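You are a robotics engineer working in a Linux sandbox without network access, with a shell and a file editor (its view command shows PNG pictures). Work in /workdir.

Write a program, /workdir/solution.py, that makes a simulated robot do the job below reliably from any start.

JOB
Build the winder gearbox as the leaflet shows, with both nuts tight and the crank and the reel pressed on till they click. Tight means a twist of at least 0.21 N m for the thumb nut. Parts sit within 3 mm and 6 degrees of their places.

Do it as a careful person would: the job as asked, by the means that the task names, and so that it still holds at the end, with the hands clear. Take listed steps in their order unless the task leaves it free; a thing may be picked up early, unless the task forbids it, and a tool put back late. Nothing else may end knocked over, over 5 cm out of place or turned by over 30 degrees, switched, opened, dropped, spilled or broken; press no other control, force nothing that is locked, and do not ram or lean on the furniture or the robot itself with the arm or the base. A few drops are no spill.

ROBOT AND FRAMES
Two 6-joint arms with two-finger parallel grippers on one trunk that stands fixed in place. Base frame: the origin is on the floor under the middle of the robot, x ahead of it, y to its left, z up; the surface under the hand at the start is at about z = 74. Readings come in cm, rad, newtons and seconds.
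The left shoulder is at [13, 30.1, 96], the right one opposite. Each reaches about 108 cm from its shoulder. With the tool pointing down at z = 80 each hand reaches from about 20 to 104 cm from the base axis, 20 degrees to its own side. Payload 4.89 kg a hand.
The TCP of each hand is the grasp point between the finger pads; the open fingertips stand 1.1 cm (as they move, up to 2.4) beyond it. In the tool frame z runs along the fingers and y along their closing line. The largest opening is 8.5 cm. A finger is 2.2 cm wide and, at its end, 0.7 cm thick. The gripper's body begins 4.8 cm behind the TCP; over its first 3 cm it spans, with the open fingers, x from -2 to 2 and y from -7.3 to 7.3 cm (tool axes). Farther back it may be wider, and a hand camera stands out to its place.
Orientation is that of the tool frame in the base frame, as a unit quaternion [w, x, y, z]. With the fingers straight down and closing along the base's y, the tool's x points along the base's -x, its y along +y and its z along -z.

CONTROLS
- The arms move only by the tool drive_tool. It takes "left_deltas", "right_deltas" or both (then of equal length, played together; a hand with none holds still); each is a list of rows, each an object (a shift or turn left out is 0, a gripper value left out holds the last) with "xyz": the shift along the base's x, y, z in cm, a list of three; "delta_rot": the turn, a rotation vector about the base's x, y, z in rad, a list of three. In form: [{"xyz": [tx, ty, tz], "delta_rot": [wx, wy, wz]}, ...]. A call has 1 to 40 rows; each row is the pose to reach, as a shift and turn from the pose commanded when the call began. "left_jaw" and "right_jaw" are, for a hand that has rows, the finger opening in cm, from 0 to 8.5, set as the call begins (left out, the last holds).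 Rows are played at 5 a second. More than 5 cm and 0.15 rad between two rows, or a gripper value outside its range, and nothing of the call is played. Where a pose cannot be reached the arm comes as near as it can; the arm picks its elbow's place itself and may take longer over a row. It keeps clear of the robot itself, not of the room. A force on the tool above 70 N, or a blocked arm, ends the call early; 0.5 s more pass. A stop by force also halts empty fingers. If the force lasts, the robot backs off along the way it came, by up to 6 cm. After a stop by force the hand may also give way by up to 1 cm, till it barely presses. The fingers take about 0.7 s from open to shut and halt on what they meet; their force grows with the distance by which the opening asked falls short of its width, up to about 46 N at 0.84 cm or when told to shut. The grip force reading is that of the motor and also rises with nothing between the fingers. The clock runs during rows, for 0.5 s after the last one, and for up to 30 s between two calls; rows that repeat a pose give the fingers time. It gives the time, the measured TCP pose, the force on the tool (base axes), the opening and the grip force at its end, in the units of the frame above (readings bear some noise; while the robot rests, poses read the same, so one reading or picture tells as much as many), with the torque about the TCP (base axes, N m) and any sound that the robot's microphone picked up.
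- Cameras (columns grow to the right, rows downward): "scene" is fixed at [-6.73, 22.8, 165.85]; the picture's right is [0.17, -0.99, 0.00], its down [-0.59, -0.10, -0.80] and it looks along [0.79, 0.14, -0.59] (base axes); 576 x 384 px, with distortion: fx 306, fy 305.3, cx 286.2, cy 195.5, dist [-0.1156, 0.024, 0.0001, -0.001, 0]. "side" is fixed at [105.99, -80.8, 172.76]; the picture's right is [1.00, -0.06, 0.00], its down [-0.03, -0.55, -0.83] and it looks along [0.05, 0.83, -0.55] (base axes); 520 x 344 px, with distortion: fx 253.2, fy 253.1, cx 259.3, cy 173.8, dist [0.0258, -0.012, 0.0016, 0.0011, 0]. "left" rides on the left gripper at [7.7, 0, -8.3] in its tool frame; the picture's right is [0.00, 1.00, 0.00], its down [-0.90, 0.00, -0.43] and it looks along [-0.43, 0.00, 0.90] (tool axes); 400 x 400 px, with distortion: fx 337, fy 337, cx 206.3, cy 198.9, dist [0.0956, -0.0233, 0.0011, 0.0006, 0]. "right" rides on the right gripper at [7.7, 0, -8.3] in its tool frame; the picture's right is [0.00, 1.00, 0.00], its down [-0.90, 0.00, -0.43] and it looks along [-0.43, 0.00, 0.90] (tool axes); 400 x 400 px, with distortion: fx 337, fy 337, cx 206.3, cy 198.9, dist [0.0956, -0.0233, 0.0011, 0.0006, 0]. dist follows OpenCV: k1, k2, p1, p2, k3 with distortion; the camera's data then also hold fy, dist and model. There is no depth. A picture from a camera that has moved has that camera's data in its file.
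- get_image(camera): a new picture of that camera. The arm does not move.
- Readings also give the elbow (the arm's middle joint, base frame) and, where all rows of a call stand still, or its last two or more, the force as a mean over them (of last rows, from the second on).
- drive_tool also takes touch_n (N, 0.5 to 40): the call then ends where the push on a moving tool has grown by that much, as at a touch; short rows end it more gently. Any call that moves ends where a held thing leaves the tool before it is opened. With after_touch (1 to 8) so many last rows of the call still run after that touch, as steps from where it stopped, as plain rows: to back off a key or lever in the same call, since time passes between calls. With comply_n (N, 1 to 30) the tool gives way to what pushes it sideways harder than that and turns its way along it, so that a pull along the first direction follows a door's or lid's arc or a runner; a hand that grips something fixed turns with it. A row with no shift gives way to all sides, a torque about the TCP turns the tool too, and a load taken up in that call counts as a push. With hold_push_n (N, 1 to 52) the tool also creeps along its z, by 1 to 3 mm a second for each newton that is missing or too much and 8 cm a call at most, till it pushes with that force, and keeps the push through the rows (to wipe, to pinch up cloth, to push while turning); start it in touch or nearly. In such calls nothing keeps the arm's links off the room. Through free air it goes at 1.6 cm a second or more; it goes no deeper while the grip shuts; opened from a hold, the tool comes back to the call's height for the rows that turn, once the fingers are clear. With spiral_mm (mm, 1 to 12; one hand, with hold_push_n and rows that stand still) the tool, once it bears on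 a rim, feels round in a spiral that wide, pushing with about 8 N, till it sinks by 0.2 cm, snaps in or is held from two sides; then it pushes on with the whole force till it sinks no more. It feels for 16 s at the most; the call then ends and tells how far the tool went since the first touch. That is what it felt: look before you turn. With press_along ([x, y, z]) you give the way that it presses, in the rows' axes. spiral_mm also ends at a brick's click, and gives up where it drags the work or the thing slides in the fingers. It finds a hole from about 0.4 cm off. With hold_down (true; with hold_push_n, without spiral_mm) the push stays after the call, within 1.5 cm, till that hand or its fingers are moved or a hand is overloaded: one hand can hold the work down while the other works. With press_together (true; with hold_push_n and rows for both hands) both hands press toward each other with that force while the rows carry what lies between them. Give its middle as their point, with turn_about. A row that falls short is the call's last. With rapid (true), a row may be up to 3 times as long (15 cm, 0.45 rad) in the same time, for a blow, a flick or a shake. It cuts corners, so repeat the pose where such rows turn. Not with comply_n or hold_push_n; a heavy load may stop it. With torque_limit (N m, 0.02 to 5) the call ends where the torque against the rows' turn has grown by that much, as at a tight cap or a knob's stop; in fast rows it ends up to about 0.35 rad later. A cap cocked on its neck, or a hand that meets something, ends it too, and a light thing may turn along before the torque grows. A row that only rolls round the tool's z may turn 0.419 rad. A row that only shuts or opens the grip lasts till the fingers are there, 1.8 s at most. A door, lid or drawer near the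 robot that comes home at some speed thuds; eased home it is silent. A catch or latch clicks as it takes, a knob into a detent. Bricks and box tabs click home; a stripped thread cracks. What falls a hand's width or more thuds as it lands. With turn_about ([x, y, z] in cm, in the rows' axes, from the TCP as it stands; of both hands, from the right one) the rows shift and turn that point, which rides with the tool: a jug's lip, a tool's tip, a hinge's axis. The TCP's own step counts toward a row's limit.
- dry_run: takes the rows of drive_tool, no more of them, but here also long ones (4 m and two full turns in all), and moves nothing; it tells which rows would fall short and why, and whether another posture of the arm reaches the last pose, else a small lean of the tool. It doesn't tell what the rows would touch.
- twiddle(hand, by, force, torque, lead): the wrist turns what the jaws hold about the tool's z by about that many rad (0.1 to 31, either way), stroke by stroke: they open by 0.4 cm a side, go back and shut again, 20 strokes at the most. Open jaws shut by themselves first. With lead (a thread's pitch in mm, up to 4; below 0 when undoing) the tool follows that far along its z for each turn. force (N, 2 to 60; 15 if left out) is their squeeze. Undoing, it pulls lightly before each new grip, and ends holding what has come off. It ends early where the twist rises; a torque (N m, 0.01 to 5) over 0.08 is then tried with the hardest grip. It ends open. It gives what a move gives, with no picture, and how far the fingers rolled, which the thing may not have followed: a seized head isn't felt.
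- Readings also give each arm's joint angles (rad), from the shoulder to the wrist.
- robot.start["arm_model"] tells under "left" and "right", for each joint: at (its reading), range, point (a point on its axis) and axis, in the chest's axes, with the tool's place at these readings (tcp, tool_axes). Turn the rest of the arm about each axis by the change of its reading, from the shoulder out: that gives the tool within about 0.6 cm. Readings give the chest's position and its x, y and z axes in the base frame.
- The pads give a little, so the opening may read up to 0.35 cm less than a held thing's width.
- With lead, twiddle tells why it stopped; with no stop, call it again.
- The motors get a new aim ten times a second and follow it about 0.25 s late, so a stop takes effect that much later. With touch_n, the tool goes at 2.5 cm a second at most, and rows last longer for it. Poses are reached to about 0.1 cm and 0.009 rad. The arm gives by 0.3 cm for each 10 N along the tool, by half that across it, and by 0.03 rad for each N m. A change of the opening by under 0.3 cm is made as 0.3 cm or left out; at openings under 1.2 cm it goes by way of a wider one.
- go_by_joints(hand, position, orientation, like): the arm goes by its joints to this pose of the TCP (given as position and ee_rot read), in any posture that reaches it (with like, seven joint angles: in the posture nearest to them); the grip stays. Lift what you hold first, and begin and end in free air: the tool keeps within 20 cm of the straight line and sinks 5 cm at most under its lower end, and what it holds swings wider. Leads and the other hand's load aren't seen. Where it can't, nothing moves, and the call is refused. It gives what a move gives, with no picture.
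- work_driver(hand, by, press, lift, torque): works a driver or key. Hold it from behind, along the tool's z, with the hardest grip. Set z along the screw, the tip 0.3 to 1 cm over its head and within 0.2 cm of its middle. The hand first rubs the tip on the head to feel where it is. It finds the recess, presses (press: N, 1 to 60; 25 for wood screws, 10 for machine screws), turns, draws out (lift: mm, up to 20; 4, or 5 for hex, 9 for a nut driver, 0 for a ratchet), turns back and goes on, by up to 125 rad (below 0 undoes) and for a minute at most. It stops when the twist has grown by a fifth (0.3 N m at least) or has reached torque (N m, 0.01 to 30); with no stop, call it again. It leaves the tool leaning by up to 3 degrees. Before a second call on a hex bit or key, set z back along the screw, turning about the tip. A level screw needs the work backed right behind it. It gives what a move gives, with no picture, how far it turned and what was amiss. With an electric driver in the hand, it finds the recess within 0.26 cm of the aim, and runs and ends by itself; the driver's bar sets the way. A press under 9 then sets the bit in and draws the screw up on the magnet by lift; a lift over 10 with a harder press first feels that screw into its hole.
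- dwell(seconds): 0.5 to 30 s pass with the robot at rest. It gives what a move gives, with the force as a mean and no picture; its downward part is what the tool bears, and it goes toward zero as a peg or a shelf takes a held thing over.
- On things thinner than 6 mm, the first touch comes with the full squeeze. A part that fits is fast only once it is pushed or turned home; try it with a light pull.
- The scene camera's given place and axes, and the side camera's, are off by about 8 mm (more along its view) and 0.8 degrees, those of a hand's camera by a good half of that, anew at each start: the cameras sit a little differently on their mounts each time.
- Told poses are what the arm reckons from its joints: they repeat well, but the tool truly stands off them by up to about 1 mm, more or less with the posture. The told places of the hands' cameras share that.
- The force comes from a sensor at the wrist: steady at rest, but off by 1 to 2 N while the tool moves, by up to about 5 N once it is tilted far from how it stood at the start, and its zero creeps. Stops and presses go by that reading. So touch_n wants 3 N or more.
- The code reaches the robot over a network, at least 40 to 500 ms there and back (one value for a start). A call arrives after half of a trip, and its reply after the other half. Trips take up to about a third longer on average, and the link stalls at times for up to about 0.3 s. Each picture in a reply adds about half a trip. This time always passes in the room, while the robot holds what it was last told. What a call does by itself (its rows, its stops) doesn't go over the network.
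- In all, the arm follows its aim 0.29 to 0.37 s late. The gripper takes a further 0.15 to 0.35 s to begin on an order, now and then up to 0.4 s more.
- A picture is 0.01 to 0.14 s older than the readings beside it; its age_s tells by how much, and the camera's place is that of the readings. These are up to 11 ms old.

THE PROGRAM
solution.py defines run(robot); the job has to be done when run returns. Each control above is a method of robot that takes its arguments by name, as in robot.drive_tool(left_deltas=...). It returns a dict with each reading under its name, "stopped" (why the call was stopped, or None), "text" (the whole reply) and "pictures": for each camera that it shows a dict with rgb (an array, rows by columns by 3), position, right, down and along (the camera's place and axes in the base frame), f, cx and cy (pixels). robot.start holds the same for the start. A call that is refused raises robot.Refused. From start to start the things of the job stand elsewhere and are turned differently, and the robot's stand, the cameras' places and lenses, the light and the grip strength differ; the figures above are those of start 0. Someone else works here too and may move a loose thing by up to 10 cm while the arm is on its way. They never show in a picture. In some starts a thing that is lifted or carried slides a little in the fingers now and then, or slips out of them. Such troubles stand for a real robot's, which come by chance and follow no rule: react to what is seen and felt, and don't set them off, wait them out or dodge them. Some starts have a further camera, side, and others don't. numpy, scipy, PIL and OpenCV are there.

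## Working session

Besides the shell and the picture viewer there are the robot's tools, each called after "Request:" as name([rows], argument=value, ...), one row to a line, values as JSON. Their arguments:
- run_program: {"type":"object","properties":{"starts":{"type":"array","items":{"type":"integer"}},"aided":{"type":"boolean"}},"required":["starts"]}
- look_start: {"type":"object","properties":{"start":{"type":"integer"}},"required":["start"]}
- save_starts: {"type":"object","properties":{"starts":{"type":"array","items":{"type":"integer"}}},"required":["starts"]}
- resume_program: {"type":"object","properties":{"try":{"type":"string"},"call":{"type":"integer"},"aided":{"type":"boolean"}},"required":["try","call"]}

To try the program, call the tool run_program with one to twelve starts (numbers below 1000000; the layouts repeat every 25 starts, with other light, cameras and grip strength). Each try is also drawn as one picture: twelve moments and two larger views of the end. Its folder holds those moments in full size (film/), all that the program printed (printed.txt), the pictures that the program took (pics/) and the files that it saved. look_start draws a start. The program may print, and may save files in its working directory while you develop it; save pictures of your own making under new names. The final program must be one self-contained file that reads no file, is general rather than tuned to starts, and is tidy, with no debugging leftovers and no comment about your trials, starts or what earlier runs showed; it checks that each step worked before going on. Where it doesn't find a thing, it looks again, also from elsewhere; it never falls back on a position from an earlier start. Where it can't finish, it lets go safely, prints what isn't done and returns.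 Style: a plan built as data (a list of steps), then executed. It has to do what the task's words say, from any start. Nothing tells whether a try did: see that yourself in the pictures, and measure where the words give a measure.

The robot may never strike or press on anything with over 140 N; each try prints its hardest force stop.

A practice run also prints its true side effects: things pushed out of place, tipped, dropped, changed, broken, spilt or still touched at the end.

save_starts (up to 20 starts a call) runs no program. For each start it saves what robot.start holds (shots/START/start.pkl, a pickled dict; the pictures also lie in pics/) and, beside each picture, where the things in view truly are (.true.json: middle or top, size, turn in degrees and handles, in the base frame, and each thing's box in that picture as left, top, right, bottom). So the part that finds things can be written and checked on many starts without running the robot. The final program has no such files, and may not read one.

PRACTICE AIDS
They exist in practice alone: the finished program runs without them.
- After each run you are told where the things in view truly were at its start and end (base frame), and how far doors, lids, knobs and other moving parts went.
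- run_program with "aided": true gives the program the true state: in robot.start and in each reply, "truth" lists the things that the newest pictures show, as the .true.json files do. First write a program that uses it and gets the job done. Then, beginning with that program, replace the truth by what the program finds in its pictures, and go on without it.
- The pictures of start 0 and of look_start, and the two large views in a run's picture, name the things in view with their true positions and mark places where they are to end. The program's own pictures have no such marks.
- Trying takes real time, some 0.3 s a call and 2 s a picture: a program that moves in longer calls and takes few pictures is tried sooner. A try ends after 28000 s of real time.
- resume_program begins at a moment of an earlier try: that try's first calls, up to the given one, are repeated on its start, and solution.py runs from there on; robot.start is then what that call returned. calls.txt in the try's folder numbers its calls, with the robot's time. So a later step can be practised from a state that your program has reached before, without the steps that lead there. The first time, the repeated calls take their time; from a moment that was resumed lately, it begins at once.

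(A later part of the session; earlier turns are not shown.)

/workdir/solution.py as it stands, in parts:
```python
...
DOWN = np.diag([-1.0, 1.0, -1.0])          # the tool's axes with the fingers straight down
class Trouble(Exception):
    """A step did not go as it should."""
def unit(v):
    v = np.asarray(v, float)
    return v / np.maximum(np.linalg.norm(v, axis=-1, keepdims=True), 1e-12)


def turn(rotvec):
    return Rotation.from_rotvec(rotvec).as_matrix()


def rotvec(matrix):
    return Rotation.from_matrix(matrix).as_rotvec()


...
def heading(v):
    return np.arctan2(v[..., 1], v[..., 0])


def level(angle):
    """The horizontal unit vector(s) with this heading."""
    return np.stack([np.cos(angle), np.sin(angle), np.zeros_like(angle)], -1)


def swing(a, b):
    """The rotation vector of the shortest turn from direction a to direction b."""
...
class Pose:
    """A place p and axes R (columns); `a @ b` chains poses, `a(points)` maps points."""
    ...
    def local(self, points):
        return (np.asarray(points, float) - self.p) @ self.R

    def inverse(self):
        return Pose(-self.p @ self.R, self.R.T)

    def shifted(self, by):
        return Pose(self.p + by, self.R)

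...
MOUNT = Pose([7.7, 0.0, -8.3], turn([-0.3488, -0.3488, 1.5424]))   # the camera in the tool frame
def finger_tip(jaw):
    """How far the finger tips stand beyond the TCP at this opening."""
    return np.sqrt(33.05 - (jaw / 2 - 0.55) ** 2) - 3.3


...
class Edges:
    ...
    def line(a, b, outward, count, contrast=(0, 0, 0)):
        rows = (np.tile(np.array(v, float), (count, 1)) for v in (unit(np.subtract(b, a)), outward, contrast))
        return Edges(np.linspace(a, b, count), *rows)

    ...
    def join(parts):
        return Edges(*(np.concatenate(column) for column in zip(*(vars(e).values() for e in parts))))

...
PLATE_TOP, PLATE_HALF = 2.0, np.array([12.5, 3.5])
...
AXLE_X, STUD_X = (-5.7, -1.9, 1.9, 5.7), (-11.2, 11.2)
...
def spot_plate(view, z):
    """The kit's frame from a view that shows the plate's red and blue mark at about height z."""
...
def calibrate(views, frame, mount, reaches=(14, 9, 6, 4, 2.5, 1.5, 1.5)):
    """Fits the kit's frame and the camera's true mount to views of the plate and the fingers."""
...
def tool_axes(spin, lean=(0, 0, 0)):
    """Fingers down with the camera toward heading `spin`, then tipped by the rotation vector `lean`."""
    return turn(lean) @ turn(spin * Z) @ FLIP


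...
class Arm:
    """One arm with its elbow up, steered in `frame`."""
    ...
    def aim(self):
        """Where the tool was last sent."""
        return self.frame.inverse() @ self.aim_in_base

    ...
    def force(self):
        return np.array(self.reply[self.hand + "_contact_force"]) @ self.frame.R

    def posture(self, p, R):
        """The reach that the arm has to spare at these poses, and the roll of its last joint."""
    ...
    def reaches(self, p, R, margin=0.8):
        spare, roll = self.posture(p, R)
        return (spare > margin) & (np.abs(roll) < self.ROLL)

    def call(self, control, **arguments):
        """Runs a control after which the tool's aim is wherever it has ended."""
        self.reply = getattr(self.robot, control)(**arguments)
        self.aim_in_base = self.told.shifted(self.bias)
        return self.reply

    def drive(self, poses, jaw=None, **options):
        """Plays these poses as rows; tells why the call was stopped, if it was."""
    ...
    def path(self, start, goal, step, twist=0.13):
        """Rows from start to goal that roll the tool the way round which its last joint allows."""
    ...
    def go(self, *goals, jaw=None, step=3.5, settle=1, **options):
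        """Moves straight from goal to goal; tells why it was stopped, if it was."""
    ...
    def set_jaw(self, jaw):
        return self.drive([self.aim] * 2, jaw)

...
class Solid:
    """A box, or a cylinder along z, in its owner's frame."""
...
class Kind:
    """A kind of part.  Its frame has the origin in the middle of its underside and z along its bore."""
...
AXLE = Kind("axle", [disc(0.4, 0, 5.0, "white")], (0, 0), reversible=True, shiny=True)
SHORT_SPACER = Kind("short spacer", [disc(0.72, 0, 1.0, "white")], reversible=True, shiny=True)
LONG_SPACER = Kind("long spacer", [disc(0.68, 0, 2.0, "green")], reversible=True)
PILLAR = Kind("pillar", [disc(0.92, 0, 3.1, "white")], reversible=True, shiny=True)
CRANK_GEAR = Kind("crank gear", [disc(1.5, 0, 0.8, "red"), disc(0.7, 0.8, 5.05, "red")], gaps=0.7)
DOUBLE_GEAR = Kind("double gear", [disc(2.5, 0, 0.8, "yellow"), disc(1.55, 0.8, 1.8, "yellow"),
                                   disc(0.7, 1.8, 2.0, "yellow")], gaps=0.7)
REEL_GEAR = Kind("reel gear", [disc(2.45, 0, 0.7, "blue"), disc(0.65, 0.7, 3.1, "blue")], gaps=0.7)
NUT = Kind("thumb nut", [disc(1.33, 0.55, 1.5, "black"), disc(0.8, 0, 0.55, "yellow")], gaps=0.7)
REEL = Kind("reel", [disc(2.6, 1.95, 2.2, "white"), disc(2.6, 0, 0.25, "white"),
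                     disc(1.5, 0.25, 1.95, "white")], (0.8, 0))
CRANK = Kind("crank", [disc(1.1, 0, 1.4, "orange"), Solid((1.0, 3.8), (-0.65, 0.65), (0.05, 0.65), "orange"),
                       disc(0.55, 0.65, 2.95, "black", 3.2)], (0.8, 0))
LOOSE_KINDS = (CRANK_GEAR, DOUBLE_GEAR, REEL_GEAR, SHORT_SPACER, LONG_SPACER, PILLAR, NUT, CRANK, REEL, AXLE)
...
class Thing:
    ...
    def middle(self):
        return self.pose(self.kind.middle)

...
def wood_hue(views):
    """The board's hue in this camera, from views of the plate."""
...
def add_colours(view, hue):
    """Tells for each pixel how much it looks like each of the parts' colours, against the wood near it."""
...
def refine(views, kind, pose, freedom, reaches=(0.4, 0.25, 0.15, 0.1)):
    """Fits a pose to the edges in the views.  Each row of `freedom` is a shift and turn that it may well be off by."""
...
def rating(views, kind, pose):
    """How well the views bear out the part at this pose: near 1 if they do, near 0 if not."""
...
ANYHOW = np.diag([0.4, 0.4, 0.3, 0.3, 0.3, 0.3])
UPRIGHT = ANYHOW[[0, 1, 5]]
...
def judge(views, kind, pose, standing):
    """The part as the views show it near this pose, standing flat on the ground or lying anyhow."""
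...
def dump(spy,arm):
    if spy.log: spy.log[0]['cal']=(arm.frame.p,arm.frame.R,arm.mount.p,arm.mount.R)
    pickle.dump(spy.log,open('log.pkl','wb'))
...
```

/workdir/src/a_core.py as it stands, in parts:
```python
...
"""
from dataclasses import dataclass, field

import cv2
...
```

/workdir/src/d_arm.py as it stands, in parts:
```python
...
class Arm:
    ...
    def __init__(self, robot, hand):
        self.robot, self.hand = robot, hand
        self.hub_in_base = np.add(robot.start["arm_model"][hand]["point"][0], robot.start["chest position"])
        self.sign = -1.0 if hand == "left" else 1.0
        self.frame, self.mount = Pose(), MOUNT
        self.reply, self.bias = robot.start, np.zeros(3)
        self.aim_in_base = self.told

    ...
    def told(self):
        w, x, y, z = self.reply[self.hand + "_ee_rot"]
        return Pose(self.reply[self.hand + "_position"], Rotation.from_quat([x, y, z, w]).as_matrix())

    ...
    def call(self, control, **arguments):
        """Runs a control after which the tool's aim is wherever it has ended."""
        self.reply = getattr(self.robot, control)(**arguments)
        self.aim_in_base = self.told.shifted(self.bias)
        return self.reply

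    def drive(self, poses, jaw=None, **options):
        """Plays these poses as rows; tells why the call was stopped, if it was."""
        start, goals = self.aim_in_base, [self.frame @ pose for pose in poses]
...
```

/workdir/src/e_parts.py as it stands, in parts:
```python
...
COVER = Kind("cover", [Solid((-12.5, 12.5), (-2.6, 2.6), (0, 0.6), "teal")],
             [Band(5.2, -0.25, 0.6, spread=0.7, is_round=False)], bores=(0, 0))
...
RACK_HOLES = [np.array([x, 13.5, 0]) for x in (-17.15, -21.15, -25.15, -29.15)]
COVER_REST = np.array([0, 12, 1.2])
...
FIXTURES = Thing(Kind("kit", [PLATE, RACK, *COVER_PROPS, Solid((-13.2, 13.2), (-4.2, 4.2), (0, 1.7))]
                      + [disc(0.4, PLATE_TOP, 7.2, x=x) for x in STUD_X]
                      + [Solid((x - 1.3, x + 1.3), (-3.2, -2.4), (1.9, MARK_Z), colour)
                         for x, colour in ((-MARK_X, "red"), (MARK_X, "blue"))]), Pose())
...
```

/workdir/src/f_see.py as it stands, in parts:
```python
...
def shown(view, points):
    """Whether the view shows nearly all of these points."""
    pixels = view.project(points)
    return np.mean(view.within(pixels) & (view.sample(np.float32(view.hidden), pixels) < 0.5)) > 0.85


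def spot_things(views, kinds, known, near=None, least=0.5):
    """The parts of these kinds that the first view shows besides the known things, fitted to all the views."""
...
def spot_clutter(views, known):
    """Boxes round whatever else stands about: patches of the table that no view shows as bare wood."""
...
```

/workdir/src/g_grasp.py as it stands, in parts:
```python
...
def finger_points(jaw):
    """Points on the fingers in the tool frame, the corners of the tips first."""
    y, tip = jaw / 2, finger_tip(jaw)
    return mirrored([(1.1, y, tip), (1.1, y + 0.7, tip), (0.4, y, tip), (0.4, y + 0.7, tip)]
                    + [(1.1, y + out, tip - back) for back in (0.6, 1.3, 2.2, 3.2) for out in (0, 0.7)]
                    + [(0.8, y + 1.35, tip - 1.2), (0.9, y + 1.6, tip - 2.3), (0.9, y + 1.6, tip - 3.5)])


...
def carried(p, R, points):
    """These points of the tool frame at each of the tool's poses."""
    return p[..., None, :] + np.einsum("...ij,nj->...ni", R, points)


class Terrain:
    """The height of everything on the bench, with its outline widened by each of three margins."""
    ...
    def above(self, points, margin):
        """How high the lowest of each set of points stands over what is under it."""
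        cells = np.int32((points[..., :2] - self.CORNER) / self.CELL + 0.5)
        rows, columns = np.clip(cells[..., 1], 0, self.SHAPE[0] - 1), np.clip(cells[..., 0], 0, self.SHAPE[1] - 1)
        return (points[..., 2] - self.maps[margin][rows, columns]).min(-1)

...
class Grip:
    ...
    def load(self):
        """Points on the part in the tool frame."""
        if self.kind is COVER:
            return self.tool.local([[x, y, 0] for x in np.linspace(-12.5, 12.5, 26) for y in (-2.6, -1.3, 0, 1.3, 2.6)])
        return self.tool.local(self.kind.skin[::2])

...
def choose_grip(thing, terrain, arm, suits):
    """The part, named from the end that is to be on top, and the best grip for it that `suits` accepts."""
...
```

```bash
cd /workdir; cat > src/h_bench.py <<'E'
# ---------------------------------------------------------------- what stands where

SURE, MAYBE = 0.66, 0.45            # the ratings from which a part is taken, and from which it is worth a closer look


def weeded(things):
    """Of things that claim the same place, only the best."""
    kept = []
    for thing in sorted(things, key=lambda thing: -thing.score):
        if all(np.linalg.norm((thing.middle - other.middle)[:2]) > 1.0
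               and min(other.distance(thing.middle), thing.distance(other.middle)) > 0.3 for other in kept):
            kept.append(thing)
    return kept


class Bench:
    """The things on the bench, as the pictures have shown them."""

    def __init__(self):
        self.fitted, self.clutter = [], []
        self.loose = [Thing(AXLE, Pose(hole)) for hole in RACK_HOLES] + [Thing(COVER, Pose(COVER_REST))]

    def terrain(self, without=None):
        return Terrain([thing for thing in [FIXTURES] + self.fitted + self.clutter + self.loose if thing is not without])

    def forget(self, thing):
        self.loose = [other for other in self.loose if other is not thing]

    def notice(self, views, kinds, spot=None, radius=np.inf):
        """Brings the loose parts within `radius` of the spot up to date with these views."""
        near = None if spot is None else (spot, radius)
        racked = [thing for thing in self.loose if thing.kind is AXLE and thing.is_flat]
        in_sight = [thing for thing in self.loose if thing not in racked
                    and (spot is None or np.linalg.norm((thing.middle - spot)[:2]) < radius)
                    and all(shown(view, thing.pose(thing.kind.skin)) for view in views)]
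        again = [judge(views, thing.kind, thing.pose, thing.is_flat) for thing in in_sight]
        others = [thing for thing in self.loose if thing not in in_sight]
        known = [FIXTURES] + self.fitted + racked + [thing for thing in again + others
                                                     if thing.kind is COVER and thing.score > MAYBE]
        found = spot_things(views, kinds, known, near, MAYBE)
        self.loose = weeded(others + found + [thing for thing in again if thing.score > MAYBE])


E
cat > src/i_build.py <<'E'
# ---------------------------------------------------------------- the work

@dataclass(eq=False)
class Step:
    """Puts a part of this kind on the plate's middle line."""
    kind: Kind
    x: float
    seat: float                 # the height of its underside when it is home
    entry: float                # and when it meets its hole or shaft
    finish: str = "let_go"      # what is done once it is lowered

    def __str__(self):
        return f"{self.kind.name} at x = {self.x:+.1f} cm"

    def tool(self, grip, height):
        """The tool's pose with the part's underside at this height."""
        return Pose([self.x, 0, height], grip.upright) @ grip.tool


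SURVEY = ((-32, -4), (-32, 10), (-11, 16), (-11, -4), (11, -4), (11, 16), (31, 14), (31, -4))
PLATE_VIEWS = ((-1.57, 0.0, 30, 8.5), (-1.57, 0.35, 26, 2.0), (0.0, -0.26, 25, 4.0), (1.57, 0.0, 25, 8.5))
SCOUTING = ((0, 0, 0), (0, -0.35, 0), (0.4, 0, 0), (-0.4, 0, 0), (0, 0.3, 0))


def find_kit(robot):
    """Looks for the plate with both hands; gives the arm on its side, steered in the kit's frame."""
    arms = sorted((Arm(robot, hand) for hand in ("left", "right")), key=lambda arm: -abs(arm.aim.p[1]))
    for arm in arms:
        start, side = arm.aim, -arm.sign
        arm.go(start.shifted(max(106 - start.p[2], 0) * Z), Pose([45, 35 * side, 106], DOWN), settle=2)
    for lean in SCOUTING:
        for arm in arms:
            arm.go(Pose(arm.aim.p, turn(lean) @ DOWN), settle=2)
            frame = spot_plate(arm.look(), 77.0)
            if frame:
                arm = min(arms, key=lambda arm: np.linalg.norm(arm.hub - frame.p))
                arm.frame = frame
                return arm
    raise Trouble("the base plate is nowhere to be seen")


class Builder:
    ATTEMPTS = 7

    def __init__(self, arm):
        self.arm, self.bench = arm, Bench()
        self.hue = self.grip = None

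    # ---- moving

    def move(self, *goals, **options):
        """Moves through free air."""
        stopped = self.arm.go(*goals, **options)
        if stopped:
            raise Trouble(f"a move was cut short: {stopped}")

    def room(self, terrain, poses):
        """The least height of the hand and its load over everything, at these poses."""
        p, R = np.array([pose.p for pose in poses]), np.array([pose.R for pose in poses])
        room = terrain.room(p, R, (self.arm.jaw,) if self.grip else (1.0, 4.5, 8.5), terrain.WIDE)
        return (np.minimum(room, terrain.above(carried(p, R, self.grip.load), terrain.WIDE)) if self.grip else room).min()

    def raised(self, pose, height):
        """The pose at this height or above, drawn in toward the shoulder until the arm reaches it."""
        pose = pose.shifted(max(height - pose.p[2], 0) * Z)
        inward = level(heading(self.arm.hub - pose.p))
        while self.arm.posture(pose.p, pose.R)[0] < 0.5:
            pose = pose.shifted(0.2 * inward)
        return pose

    def travel(self, goal, jaw=None):
        """Goes up, across and down to the goal, no higher than is needed."""
        terrain, start = self.bench.terrain(), self.arm.aim
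        for height in np.arange(min(start.p[2], goal.p[2]), 36, 1.0):
            over_start, over_goal = self.raised(start, height), self.raised(goal, height)
            if self.room(terrain, [over_start] + self.arm.path(over_start, over_goal, 1.0)) > 1.0:
                break
        if over_start.p[2] > start.p[2] + 0.1:
            self.move(over_start, settle=0)
        self.move(over_goal, over_goal, goal, jaw=jaw, settle=2)

    def backed_off(self, tool, jaw, least):
        """The nearest pose back along the fingers at which the hand is above everything."""
        terrain = self.bench.terrain()
        for back in np.arange(least, 9, 0.5):
            pose = tool.shifted(-back * tool.axis)
            if terrain.room(pose.p, pose.R, (jaw,), terrain.LOOSE) > 0.6:
                break
        return self.raised(pose, pose.p[2])

    # ---- looking

    def look(self):
        view = self.arm.look()
        add_colours(view, self.hue)
        return view

    def view(self, target, distance, pixel=(206, 160), spin=0.0):
        """Takes a picture that shows the target at this pixel, from as near this distance and as plumb as can be."""
        arm, terrain = self.arm, self.bench.terrain()
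        outward = level(heading(target - arm.hub))
        ray = arm.mount.R @ unit([(pixel[0] - 206) / 337, (pixel[1] - 199) / 337, 1])
        for farther in np.arange(0, 14, 2):
            for lean in np.radians(np.arange(0, 50, 5)):
                R = tool_axes(heading(-outward) + spin, lean * np.cross(outward, Z))
                pose = Pose(target - R @ (arm.mount.p + (distance + farther) * ray), R)
                if arm.reaches(pose.p, R, 1.5) and self.room(terrain, [pose]) > 2:
                    self.travel(pose, 8.5)
                    return self.look()
        raise Trouble("the camera cannot be brought over the place to be looked at")

    def measure_kit(self):
        """Finds the kit's frame and the camera's mount exactly."""
        arm, views = self.arm, []
        for spin, pitch, distance, jaw in PLATE_VIEWS:
            R = tool_axes(spin) @ turn(-pitch * Y)
            self.move(Pose(PLATE_TOP * Z - R @ (MOUNT.p + distance * MOUNT.axis), R), jaw=jaw, settle=2)
            views.append(arm.look())
            if len(views) == 1:
                found = spot_plate(views[0], PLATE_TOP)
                arm.frame = arm.frame @ (found or Pose())
        arm.frame, arm.mount, quality = calibrate(views, arm.frame, MOUNT)
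        if quality < 0.5:
            raise Trouble("the base plate could not be measured")
        self.hue = wood_hue(views)

    def survey(self, kinds, spin=0.0):
        """Looks over the whole board and its surroundings."""
        views = [self.view(np.array([x, y, 0.0]), 33, spin=spin) for x, y in SURVEY]
        for view in views:
            self.bench.notice([view], kinds)
        parts = [FIXTURES] + self.bench.fitted + self.bench.loose
        self.bench.clutter = spot_clutter(views, parts)

    def inspect(self, thing):
        """Looks at a part from near by, from two sides; gives it, if it is there, and the views."""
        if thing.kind is AXLE and thing.is_flat:
            return thing, []
        distance, apart = (34, 30) if thing.kind is COVER else (20, 100)
        views = [self.view(thing.middle, distance, (206 + side * apart, 170)) for side in (-1, 1)]
        self.bench.notice(views, self.kinds(thing.kind), thing.middle, 5.0)
        found = [other for other in self.bench.loose if other.kind is thing.kind and other.score > SURE
                 and np.linalg.norm(other.middle - thing.middle) < 1.5]
        return (found[0] if found else None), views

    @staticmethod
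    def kinds(wanted):
        """The kinds to look out for; axles stand in their rack unless one is being searched for."""
        return [kind for kind in LOOSE_KINDS if kind is not AXLE or wanted is AXLE]

    def find(self, kind):
        """A loose part of this kind, freshly seen, and the views that show it."""
        for spin in (0.0, 0.8, -0.8, None):
            doubted = []
            for _ in range(5):
                rest = [thing for thing in self.bench.loose if thing.kind is kind
                        and all(np.linalg.norm(thing.middle - spot) > 1.5 for spot in doubted)]
                if not rest:
                    break
                likely = max(rest, key=lambda thing: min(thing.score, 0.75) - 0.001 * np.linalg.norm(thing.middle - self.arm.aim.p))
                thing, views = self.inspect(likely)
                if thing:
                    return thing, views
                doubted.append(likely.middle)
                if likely.score > SURE:
                    self.bench.notice([self.view(likely.middle, 33)], self.kinds(kind), likely.middle, 14.0)
            if spin is not None:
                self.survey(self.kinds(kind), spin)
        raise LookupError(f"no {kind.name} is to be seen")

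    # ---- handling

    def pick(self, step):
        """Takes a part for this step."""
        arm = self.arm
        seen, views = self.find(step.kind)
        terrain = self.bench.terrain(seen)

        def suits(grip):
            poses = [step.tool(grip, height) for height in (step.seat, step.entry + 2)]
            return not grip.is_true or all(arm.reaches(pose.p, pose.R) and
                                           terrain.room(pose.p, pose.R, (grip.opening,), terrain.WIDE) > -9 for pose in poses)

        thing, grip = choose_grip(seen, terrain, arm, suits)
        self.travel(self.backed_off(thing.pose @ grip.tool, grip.opening, 3.0), grip.opening)
        view = self.look()
        if views and thing.kind is not COVER:
            if rating([view], thing.kind, refine([view], thing.kind, thing.pose, UPRIGHT)) < MAYBE - 0.1:
                raise Trouble(f"the {thing.kind.name} is no longer where it was")
            thing.pose = refine([view] if thing.is_flat else views + [view], thing.kind, thing.pose,
                                UPRIGHT if thing.is_flat else ANYHOW / 2)
        tool = thing.pose @ grip.tool
        self.move(self.raised(tool.shifted(-3 * tool.axis), -9), settle=0)
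        if arm.go(tool, step=0.5, touch_n=6) and np.linalg.norm(arm.pose.p - tool.p) > 0.25:
            raise Trouble(f"the fingers met something on their way to the {thing.kind.name}")
        arm.set_jaw(0)
        self.bench.forget(seen)
        if not -0.4 < arm.jaw - grip.width < 0.2:
            self.bench.loose.append(Thing(seen.kind, seen.pose, MAYBE))
            raise Trouble(f"the fingers closed to {arm.jaw:.2f} cm, which is not the {thing.kind.name}")
        grip.tool = thing.pose.inverse() @ arm.pose
        grip.tool.p += grip.tool.R[:, 1] * 0
        self.grip = grip
        self.move(self.raised(arm.aim, arm.aim.p[2] + 1.5), step=0.5, settle=0)

    def resting_place(self):
        """The part's pose on a free spot of the board where the hand can put it down and take it again."""
        arm, grip, terrain = self.arm, self.grip, self.bench.terrain()
        lean = turn(swing(grip.up, Z))
        lowest = min((grip.kind.cloud @ grip.up).min(), (grip.tool(finger_points(grip.width)) @ grip.up).min())
        spots = np.array([[x, y, 0] for x in np.arange(-28, 29, 2.0) for y in np.arange(-5, 14, 2.0)])
        things = [FIXTURES] + self.bench.fitted + self.bench.clutter + self.bench.loose
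        free = np.min([thing.distance(spots + 0.5 * Z) for thing in things], 0)
        cost = -np.minimum(free, grip.kind.radius + 4) + 0.03 * np.linalg.norm(spots - arm.aim.p, axis=1)
        for spot in spots[np.argsort(cost)]:
            poses = [Pose(spot - lowest * Z - turn(a * Z) @ lean @ grip.kind.middle * [1, 1, 0], turn(a * Z) @ lean)
                     for a in np.arange(0, 6.2, np.pi / 8)]
            for pose in sorted(poses, key=lambda pose: np.linalg.norm(rotvec((pose @ grip.tool).R @ arm.aim.R.T))):
                tool = pose @ grip.tool
                way = np.array([tool.p - back * tool.axis + 0.15 * Z for back in (0, 1.5, 3, 4.5)])
                if (arm.reaches(way, np.array([tool.R] * 4), 2).all() and arm.reaches(spot + 6 * Z, tool_axes(0), 2)
                        and terrain.room(way, np.array([tool.R] * 4), (grip.width, grip.opening), terrain.WIDE).min() > -0.1):
                    return pose
        raise Trouble(f"there is no free spot to put the {grip.kind.name} down")

    def put_down(self):
        """Stands the held part on the board, to take it anew."""
        arm, grip = self.arm, self.grip
        pose = self.resting_place()
        tool = pose @ grip.tool
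        self.travel(tool.shifted(1.2 * Z))
        arm.go(tool.shifted(-0.5 * Z), step=0.2, touch_n=3.5)
        self.let_go(None, self.bench.loose)

    def let_go(self, step, place=None):
        """Opens the fingers and draws them back."""
        arm, grip = self.arm, self.grip
        arm.set_jaw(grip.opening)
        thing, self.grip = Thing(grip.kind, arm.pose @ grip.tool.inverse(), 0.8), None
        if step:
            self.bench.fitted.append(Thing(grip.kind, Pose([step.x, 0, step.seat], grip.upright)))
        else:
            self.bench.loose.append(Thing(thing.kind, thing.pose, 2.0))
        self.move(arm.aim.shifted(-1.0 * arm.aim.axis), step=0.5, settle=0)
        self.move(self.backed_off(arm.aim, grip.opening, 2.0), step=1.5, settle=2)

    def height(self):
        """The height of the held part's underside."""
        return (self.arm.pose @ self.grip.tool.inverse()).p[2]

    def lower(self, step):
        """Carries the held part over its place and lowers it, feeling for the hole where it stands on a rim."""
        arm, grip = self.arm, self.grip
        self.travel(step.tool(grip, step.entry + 0.9))
        self.held_view = self.look()
        self.move(step.tool(grip, step.entry + 0.4), step=0.5, settle=0)
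        for _ in range(3):
            arm.go(arm.aim.shifted((step.seat - 0.35 - self.height()) * Z), step=0.2, touch_n=5)
            self.note("down", step)
            if self.height() < step.seat + 0.12 or (step.finish != "let_go" and self.height() < step.entry - 0.4):
                return
            arm.drive([arm.aim] * 3, hold_push_n=15 if step.kind is AXLE else 10, spiral_mm=4,
                      press_along=(arm.frame.R @ -Z).tolist())
            self.note("spiral", step)
            if self.height() < step.seat + 0.12 or (step.finish != "let_go" and self.height() < step.entry - 0.4):
                return
        raise Trouble(f"the {step.kind.name} does not go down onto its seat")

    def screw_tight(self, step):
        arm = self.arm
        for _ in range(6):
            arm.call("twiddle", hand=arm.hand, by=12.5, force=15, torque=0.3, lead=1.25)
            self.note("twiddle", step)
            if arm.reply["stopped"]:
                break
        self.let_go(step)

    def press_home(self, step):
        arm = self.arm
        for push in (20, 35, 50):
            arm.drive([arm.aim] * 10, hold_push_n=push)
            self.note(f"press {push}", step)
            if "click" in arm.reply["text"]:
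                break
        self.let_go(step)

    def note(self, *what):
        pass

    def recover(self):
        """After a mishap: draws the hand back, and puts down what it still holds."""
        arm, grip = self.arm, self.grip
        if grip and arm.jaw > grip.width - 0.45:
            self.move(self.raised(arm.aim, arm.aim.p[2] + 2), step=1.0)
            self.put_down()
            return
        self.grip = None
        arm.set_jaw(min(arm.jaw + 1.5, 8.5))
        self.move(self.backed_off(arm.aim, arm.jaw, 1.0), step=1.5)
        if grip:
            spot = (arm.pose @ grip.tool.inverse()).p * [1, 1, 0]
            self.bench.notice([self.view(spot, 33)], self.kinds(grip.kind), spot, 16.0)

    def carry_out(self, step):
        for _ in range(self.ATTEMPTS):
            try:
                self.pick(step)
                if self.grip.is_true:
                    self.lower(step)
                    getattr(self, step.finish)(step)
                    return
                self.put_down()
            except Trouble as trouble:
                print(f"{step}: {trouble}; trying again")
                self.recover()
        raise Trouble("too many attempts have failed")


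A1, A2, A3, A4 = AXLE_X
PLAN = ([Step(AXLE, x, 0.8, 2.0) for x in AXLE_X]
        + [Step(CRANK_GEAR, A1, 2.0, 5.8), Step(SHORT_SPACER, A3, 2.0, 5.8), Step(LONG_SPACER, A4, 2.0, 5.8),
           Step(DOUBLE_GEAR, A2, 2.0, 5.8), Step(DOUBLE_GEAR, A3, 3.0, 5.8),
           Step(SHORT_SPACER, A2, 4.0, 5.8), Step(REEL_GEAR, A4, 4.0, 5.8)]
        + [Step(PILLAR, x, 2.0, 7.2) for x in STUD_X]
        + [Step(COVER, 0.0, 5.1, 7.2)]
        + [Step(NUT, x, 5.7, 7.2, "screw_tight") for x in STUD_X]
        + [Step(CRANK, A1, 5.8, 7.1, "press_home"), Step(REEL, A4, 5.8, 7.1, "press_home")])
E
cat > dev/xp.py <<'E'
# ---- development harness (not part of the final program)
import pickle, os, time, io, traceback, sys
np.set_printoptions(precision=2, suppress=True, linewidth=170)
KINDS={k.name:k for k in LOOSE_KINDS+(COVER,)}
TRUE={'crank gear':'crank gear','double gear':'double gear','reel gear':'reel gear','short spacer':'short spacer','long spacer':'long spacer','pillar':'metal pillar','thumb nut':'thumb nut','crank':'crank','reel':'take-up reel','axle':'steel axle','cover':'acrylic cover'}
def enc(o):
    if isinstance(o,Kind): return ('#K',o.name) if o.name in KINDS else ('#C',o.solids[0].middle,o.solids[0].half)
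    if isinstance(o,(Pose,Thing,Grip,Bench,Arm)): return ('#O',type(o).__name__,{k:enc(v) for k,v in vars(o).items() if k not in('robot','reply')})
    if isinstance(o,list): return [enc(x) for x in o]
    return o
def dec(o):
    if isinstance(o,tuple) and o and isinstance(o[0],str):
        if o[0]=='#K': return KINDS[o[1]]
        if o[0]=='#C': return Kind('clutter',[Solid(*zip(o[1]-o[2],o[1]+o[2]))])
        if o[0]=='#O':
            c=globals()[o[1]]; x=c.__new__(c); x.__dict__.update({k:dec(v) for k,v in o[2].items()}); return x
    if isinstance(o,list): return [dec(x) for x in o]
    return o
class Spy:
    def __init__(s, robot):
        s.r=robot; s.Refused=robot.Refused; s.start=robot.start; s.n=0; s.log=[]; s.truth=robot.start.get('truth') or []; s.state=robot.start; s.b=None; s.step=-1; s.f=open('trace.txt','w')
    def say(s,*a): print(f"[{s.n} t{s.state['time']:.0f} p{len(s.log)}]",*a,file=s.f,flush=True)
    def __getattr__(s, name):
        f=getattr(s.r,name)
        def g(**kw):
            o=f(**kw); s.n+=1
            if o.get('truth') is not None: s.truth=o['truth']
            if name=='get_image':
                c=kw['camera']; pic=dict(o['pictures'][c]); pic['rgb']=cv2.imencode('.png',np.uint8(pic['rgb']))[1]
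                tag='/'.join(fr.name for fr in traceback.extract_stack() if hasattr(Builder,fr.name) and fr.name not in('look','view','carry_out'))
                b=s.b; s.log.append(dict(n=s.n,name=tag,step=s.step,cam=c,pic=pic,jaw=s.state[c+'_gripper_width'],truth=s.truth,
                    b=b and dict(frame=enc(b.arm.frame),mount=enc(b.arm.mount),hue=b.hue,grip=enc(b.grip),bench=enc(b.bench))))
            elif 'time' in o:
                s.state=o; extra=[l for l in o['text'].split('\n') if not l.startswith(('left_','right_','chest','time','left joints','right joints'))]
                t=' '.join(l.split('; the commanded')[0] for l in extra)
                if any(w in t for w in('sound','thud','click','crack','heard')) or (o['stopped'] and 'touch' not in str(o['stopped'])): s.say('  !',name,t[:300])
            return o
        return g
def brief(arm):
    t=arm.reply['text']; keep=[l.split('; the commanded')[0] for l in t.split('\n') if not l.startswith(('left_','right_','chest','time','left joints','right joints'))]
    return f"F{arm.force.round(1)} w{arm.jaw:.2f} | "+' '.join(keep)[:170]
def desc(t): return f"{t.kind.name} {t.middle.round(2)} T{np.degrees(t.pose.tilt):.0f} s{t.score:.2f}"
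class Dev(Builder):
    def vs(s,thing):
        T=[(s.arm.frame.local(t['centre']),t) for t in s.arm.robot.truth if t['name']==TRUE[thing.kind.name]]
        if not T: return ''
        c,t=min(T,key=lambda x:np.linalg.norm(x[0]-thing.middle)); return f"truth-est {(c-thing.middle).round(2)} T{t.get('tilt')}"
    def note(s,what,step=None,*more):
        s.arm.robot.say(' ',what,*([f"h-seat {s.height()-step.seat:.2f} xy {((s.arm.pose@s.grip.tool.inverse()).p-step.x*X)[:2]}",brief(s.arm)] if step and s.grip else []),*more)
    def inspect(s,thing):
        r=super().inspect(thing); s.note('inspect',None,desc(thing),'->',r[0] and desc(r[0]),s.vs(r[0] or thing)); return r
    def survey(s,*a):
        t0=time.process_time(); super().survey(*a); s.note('survey',None,f'cpu {time.process_time()-t0:.0f}','; '.join(desc(t) for t in s.bench.loose),'CLUTTER',[(t.pose.p[:2].round().tolist(),t.kind.solids[0].half.round(1).tolist()) for t in s.bench.clutter])
    def pick(s,step):
        super().pick(step); g=s.grip; tip=g.tool.p+finger_tip(g.width)*g.tool.R[:,2]
        s.note('picked',None,f"w{s.arm.jaw:.2f}/{g.width} pitch{np.degrees(np.arccos(np.clip(-g.tool.R[2,2],-1,1))):.0f} rest{np.degrees(np.arccos(min(g.up[2],1))):.0f} true{int(g.is_true)} tip{tip.round(2)}")
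    def look(s):
        v=super().look()
        if s.grip: s.note('held',None,s.vs(Thing(s.grip.kind,v.tool@s.grip.tool.inverse())))
        return v
    def let_go(s,step,*a):
        super().let_go(step,*a)
        if step: s.look(); s.note('left',None,s.vs(s.bench.fitted[-1]))
    def recover(s):
        s.note('TROUBLE',None,sys.exc_info()[1],s.arm.pose.p,brief(s.arm)); super().recover()
def save(spy,b,i):
    pickle.dump(dict(n=spy.n,i=i,b={k:enc(v) for k,v in vars(b).items() if not isinstance(v,View)}),open(f'state_{i}.pkl','wb'))
def run(robot):
    spy=Spy(robot); i=0
    try:
        if RESUME:
            s=pickle.load(open(RESUME,'rb')); b=Dev.__new__(Dev); b.__dict__.update({k:dec(v) for k,v in s['b'].items()}); b.arm.robot=spy; b.arm.reply=spy.start; spy.n=s['n']; spy.b=b; i=s['i']
        else:
            b=spy.b=Dev(find_kit(spy)); b.measure_kit(); b.survey(b.kinds(None))
        for i in (STEPS or range(i,len(PLAN))):
            spy.step=i; save(spy,b,i); spy.say('STEP',i,PLAN[i]); b.carry_out(PLAN[i])
        b.travel(b.raised(b.arm.aim,22)); print('all done',round(spy.state['time']))
    except Exception:
        spy.say(traceback.format_exc()); print('FAILED at',i,traceback.format_exc()[-300:])
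    finally: pickle.dump(spy.log,open('log.pkl','wb'))
E
cat > dev/bx.sh <<'E'
#!/bin/bash
# build a development version: bx.sh [state.pkl] [steps]
cd /workdir; cat src/[a-y]_*.py dev/xp.py > solution.py
echo "RESUME='$1'; STEPS=${2:-None}" >> solution.py; python3 -c "
exec(open('solution.py').read())
if RESUME: print('call',pickle.load(open(RESUME,'rb'))['n'])"
E
dev/bx.sh
```

```text
(no output)
```

```bash
cd /workdir; dev/bx.sh "" "[0,4,16]"
```

```text
(no output)
```

Request:
run_program(starts=[0], aided=true)

```text
start 0: the program ran to its end; ended at 233 s after 106 calls; force stops 0; side effects: none; picture: runs/014_start0/film.png
truly, at the start (base frame, cm): crank gear middle [81.2, 56.6, 77.5], turned 162.0 degrees; short spacer middle [57.5, 10.5, 75.5], turned -35.0 degrees; long spacer middle [64.8, 16.8, 76.0], turned 104.0 degrees; double gear middle [87.9, 47.6, 76.0], turned -70.0 degrees; double gear middle [100.2, 58.7, 75.7], turned -79.0 degrees; reel gear middle [73.3, 51.1, 76.5], turned -157.0 degrees; short spacer middle [55.2, 8.6, 75.5], turned -20.0 degrees; metal pillar middle [60.7, 15.7, 76.5], turned -59.0 degrees; metal pillar middle [54.2, 4.9, 75.5], turned 18.0 degrees; acrylic cover middle [81.0, 27.9, 76.5], turned -135.0 degrees; thumb nut middle [52.9, 32.2, 75.2], turned 38.0 degrees; thumb nut middle [54.5, 20.6, 75.7], turned 120.0 degrees; crank middle [45.3, 22.0, 75.9], turned 105.0 degrees; take-up reel middle [89.2, 25.8, 75.8], turned 49.0 degrees; address label middle [52.5, -3.7, 81.5], turned -135.0 degrees; label feeder middle [55.9, -7.1, 77.7], turned -135.0 degrees
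truly, at the end (base frame, cm): crank gear middle [76.5, 40.5, 79.5], turned -168.0 degrees; double gear middle [87.9, 47.6, 76.0], turned -70.0 degrees; double gear middle [100.2, 58.7, 75.7], turned -79.0 degrees; reel gear middle [73.3, 51.1, 76.5], turned -157.0 degrees; metal pillar middle [60.7, 15.7, 76.5], turned -59.0 degrees; metal pillar middle [54.2, 4.9, 75.5], turned 18.0 degrees; acrylic cover middle [81.0, 27.9, 76.5], turned -135.0 degrees; thumb nut middle [54.5, 20.6, 75.7], turned 120.0 degrees; crank middle [75.6, 39.5, 82.6], turned -135.0 degrees; take-up reel middle [89.2, 25.8, 75.8], turned 49.0 degrees; gearbox base middle [72.5, 36.4, 78.6], turned -135.0 degrees; gearbox kit board middle [75.3, 33.6, 75.1], turned -135.0 degrees; address label middle [52.5, -3.7, 81.5], turned -135.0 degrees; label feeder middle [55.9, -7.1, 77.7], turned -135.0 degrees; gearbox leaflet middle [106.3, 15.1, 87.3], turned -131.0 degrees; dice pack middle [110.3, 55.2, 74.9], turned -131.0 degrees
all done 233
```

```bash
cd /workdir; cat runs/014_start0/trace.txt
```

```text
[28 t48 p13]   survey cpu 22 axle [-17.15  13.5    2.5 ] T0 s1.00; axle [-21.15  13.5    2.5 ] T0 s1.00; axle [-25.15  13.5    2.5 ] T0 s1.00; axle [-29.15  13.5    2.5 ] T0 s1.00; cover [ 0.   11.92  1.5 ] T0 s0.94; pillar [22.99  6.2   1.55] T0 s0.93; pillar [35.16  9.2   0.55] T0 s0.93; short spacer [31.87  7.3   0.5 ] T0 s0.91; double gear [-18.83   3.05   1.  ] T0 s0.90; short spacer [28.87  7.62  0.5 ] T0 s0.89; double gear [-35.2    3.75   0.79] T18 s0.87; reel [-4.27 19.26  0.8 ] T17 s0.84; thumb nut [23.91 -1.58  0.75] T0 s0.84; crank gear [-20.6   -8.06   2.52] T0 s0.82; crank [29.55 -9.16  1.36] T87 s0.80; reel gear [-10.89  -9.8    1.55] T0 s0.78; thumb nut [ 16.86 -10.86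   0.19] T49 s0.77; long spacer [19.25  8.36  1.  ] T0 s0.75; double gear [-40.74  22.37  -0.21] T6 s0.60; pillar [-35.74  13.13   0.77] T32 s0.59; reel [-38.77  13.38   1.79] T125 s0.53; pillar [39.63 17.48  0.73] T30 s0.48 CLUTTER [([44.0, 20.0], [6.4, 7.2, 4.0])]
[28 t48 p13] STEP 0 axle at x = -5.7 cm
[28 t48 p13]   inspect axle [-17.15  13.5    2.5 ] T0 s1.00 -> axle [-17.15  13.5    2.5 ] T0 s1.00 
[34 t82 p14]   picked w0.76/0.8 pitch0 rest0 true1 tip[ 0.01 -0.01  2.75]
[37 t86 p15]   held truth-est [-0.05  0.07  0.04] T0
[39 t91 p15]   ! drive_tool stopped in row 11 (left hand): the force on the tool changed by as much as was asked
[39 t91 p15]   down h-seat -0.03 xy [ 0.04 -0.05] F[-0.3 -0.1  0.6] w0.76 | stopped in row 11 (left hand): the force on the tool changed by as much as was asked
[43 t95 p16]   left truth-est [-0.02 -0.01  0.04] T0
[43 t95 p16] STEP 4 crank gear at x = -5.7 cm
[48 t102 p18]   inspect crank gear [-20.6   -8.06   2.52] T0 s0.82 -> crank gear [-20.5   -8.07   2.52] T0 s0.82 truth-est [0.06 0.01 0.02] T0
[54 t112 p19]   picked w1.37/1.4 pitch0 rest0 true1 tip[-0.09 -0.    2.9 ]
[57 t116 p20]   held truth-est [ 0.   -0.    0.06] T1
[59 t123 p20]   ! drive_tool stopped in row 24 (left hand): the force on the tool changed by as much as was asked
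[59 t123 p20]   down h-seat 0.01 xy [-0.03 -0.01] F[-0.4  0.3  1.1] w1.37 | stopped in row 24 (left hand): the force on the tool changed by as much as was asked
[63 t128 p21]   left truth-est [-0.02 -0.01  0.02] T0
[63 t128 p21] STEP 16 crank at x = -5.7 cm
[68 t135 p23]   inspect crank [29.55 -9.16  1.36] T87 s0.80 -> crank [29.51 -9.05  0.89] T85 s0.81 truth-est [-0.1   0.03  0.05] T86
[74 t150 p24]   picked w1.23/1.1 pitch30 rest0 true0 tip[3.25 0.41 1.62]
[77 t159 p24]   ! drive_tool stopped in row 10 (left hand): the force on the tool changed by as much as was asked
[84 t169 p26]   inspect crank [-24.    -5.05   1.4 ] T0 s2.00 -> crank [-23.92  -5.12   1.48] T0 s0.84 truth-est [-0.05  0.04  0.07] T0
[90 t184 p27]   picked w2.20/2.2 pitch0 rest0 true1 tip[0.02 0.04 0.29]
[94 t194 p28]   held truth-est [0.13 0.06 0.07] T0
[96 t197 p28]   ! drive_tool stopped in row 7 (left hand): the force on the tool changed by as much as was asked
[96 t197 p28]   down h-seat 1.00 xy [-0.04 -0.01] F[-0.1  0.   0.7] w2.20 | stopped in row 7 (left hand): the force on the tool changed by as much as was asked
[97 t215 p28]   spiral h-seat 0.30 xy [-0.08  0.02] F[-0.7 -0.1  7.5] w2.20 | the left tool went since the first touch: [0.01, 0.02, -0.08]
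[98 t218 p28]   ! drive_tool heard: snap
[98 t218 p28]   press 20 h-seat 0.21 xy [-0.09  0.01] F[ 1.2 -1.5 19.7] w2.20 | heard: snap
[99 t221 p28]   press 35 h-seat -0.76 xy [-0.15  0.04] F[ 1.5 -2.5 29.9] w2.17 | 
[100 t224 p28]   ! drive_tool heard: pop
[100 t224 p28]   press 50 h-seat -3.26 xy [-0.2   0.04] F[ 5.4 -6.2 49.1] w2.32 | heard: pop
[101 t226 p28]   ! drive_tool heard: snap
[104 t229 p29]   left truth-est [-0.03  0.06  0.37] T0
```

```bash
cd /workdir; python3 - <<'E'
def sub(path,old,new):
    s=open(path).read(); assert s.count(old)==1,(path,old,s.count(old)); open(path,'w').write(s.replace(old,new))
sub('src/d_arm.py','''        self.reply, self.bias = robot.start, np.zeros(3)
''','''        self.reply, self.bias, self.sounds = robot.start, np.zeros(3), []
''')
sub('src/d_arm.py','''        self.aim_in_base = self.told.shifted(self.bias)
        return self.reply
''','''        self.aim_in_base = self.told.shifted(self.bias)
        for line in self.reply["text"].splitlines():
            self.sounds += re.findall(r"snap|click|pop|crack", line.partition("heard:")[2])
        return self.reply
''')
sub('src/a_core.py','from dataclasses import dataclass, field\n','import re\nfrom dataclasses import dataclass\n')
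sub('src/i_build.py','''        arm = self.arm
        for push in (20, 35, 50):
            arm.drive([arm.aim] * 10, hold_push_n=push)
            self.note(f"press {push}", step)
            if "click" in arm.reply["text"]:
                break
        self.let_go(step)
''','''        """Presses the held part on till it clicks: in the fingers, and then harder with their tips."""
        arm = self.arm
        if not self.clicked:
            arm.drive([arm.aim] * 10, hold_push_n=20)
            self.note("press", step)
        self.let_go(step)
        top = step.seat + step.kind.solids[0].head[0, 2] + finger_tip(0)
        for push in (30, 42, 52):
            if self.clicked:
                break
            self.travel(Pose([step.x, 0, top + 1.5], tool_axes(0)), 0)
            arm.go(Pose([step.x, 0, top - 0.3], tool_axes(0)), step=0.3, touch_n=5)
            arm.drive([arm.aim] * 12, hold_push_n=push)
            self.note("tips", None, push, arm.pose.p[2] - top, arm.force)
            self.move(arm.aim.shifted(2 * Z), step=1.0)
        if not self.clicked:
            raise LookupError(f"the {step.kind.name} does not click")

    @property
    def clicked(self):
        return self.arm.sounds[-1:] in (["snap"], ["click"])
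''')
sub('src/i_build.py','''        self.held_view = self.look()
''','''        self.held_view = self.look()
        arm.sounds.clear()
''')
sub('src/i_build.py','Step(CRANK, A1, 5.8, 7.1, "press_home"), Step(REEL, A4, 5.8, 7.1, "press_home")','Step(CRANK, A1, 6.1, 7.1, "press_home"), Step(REEL, A4, 6.1, 7.1, "press_home")')
sub('dev/xp.py',"(o['stopped'] and 'touch' not in str(o['stopped']))","(o['stopped'] and 'as was asked' not in str(o['stopped']))")
E
dev/bx.sh
```

```text
(no output)
```

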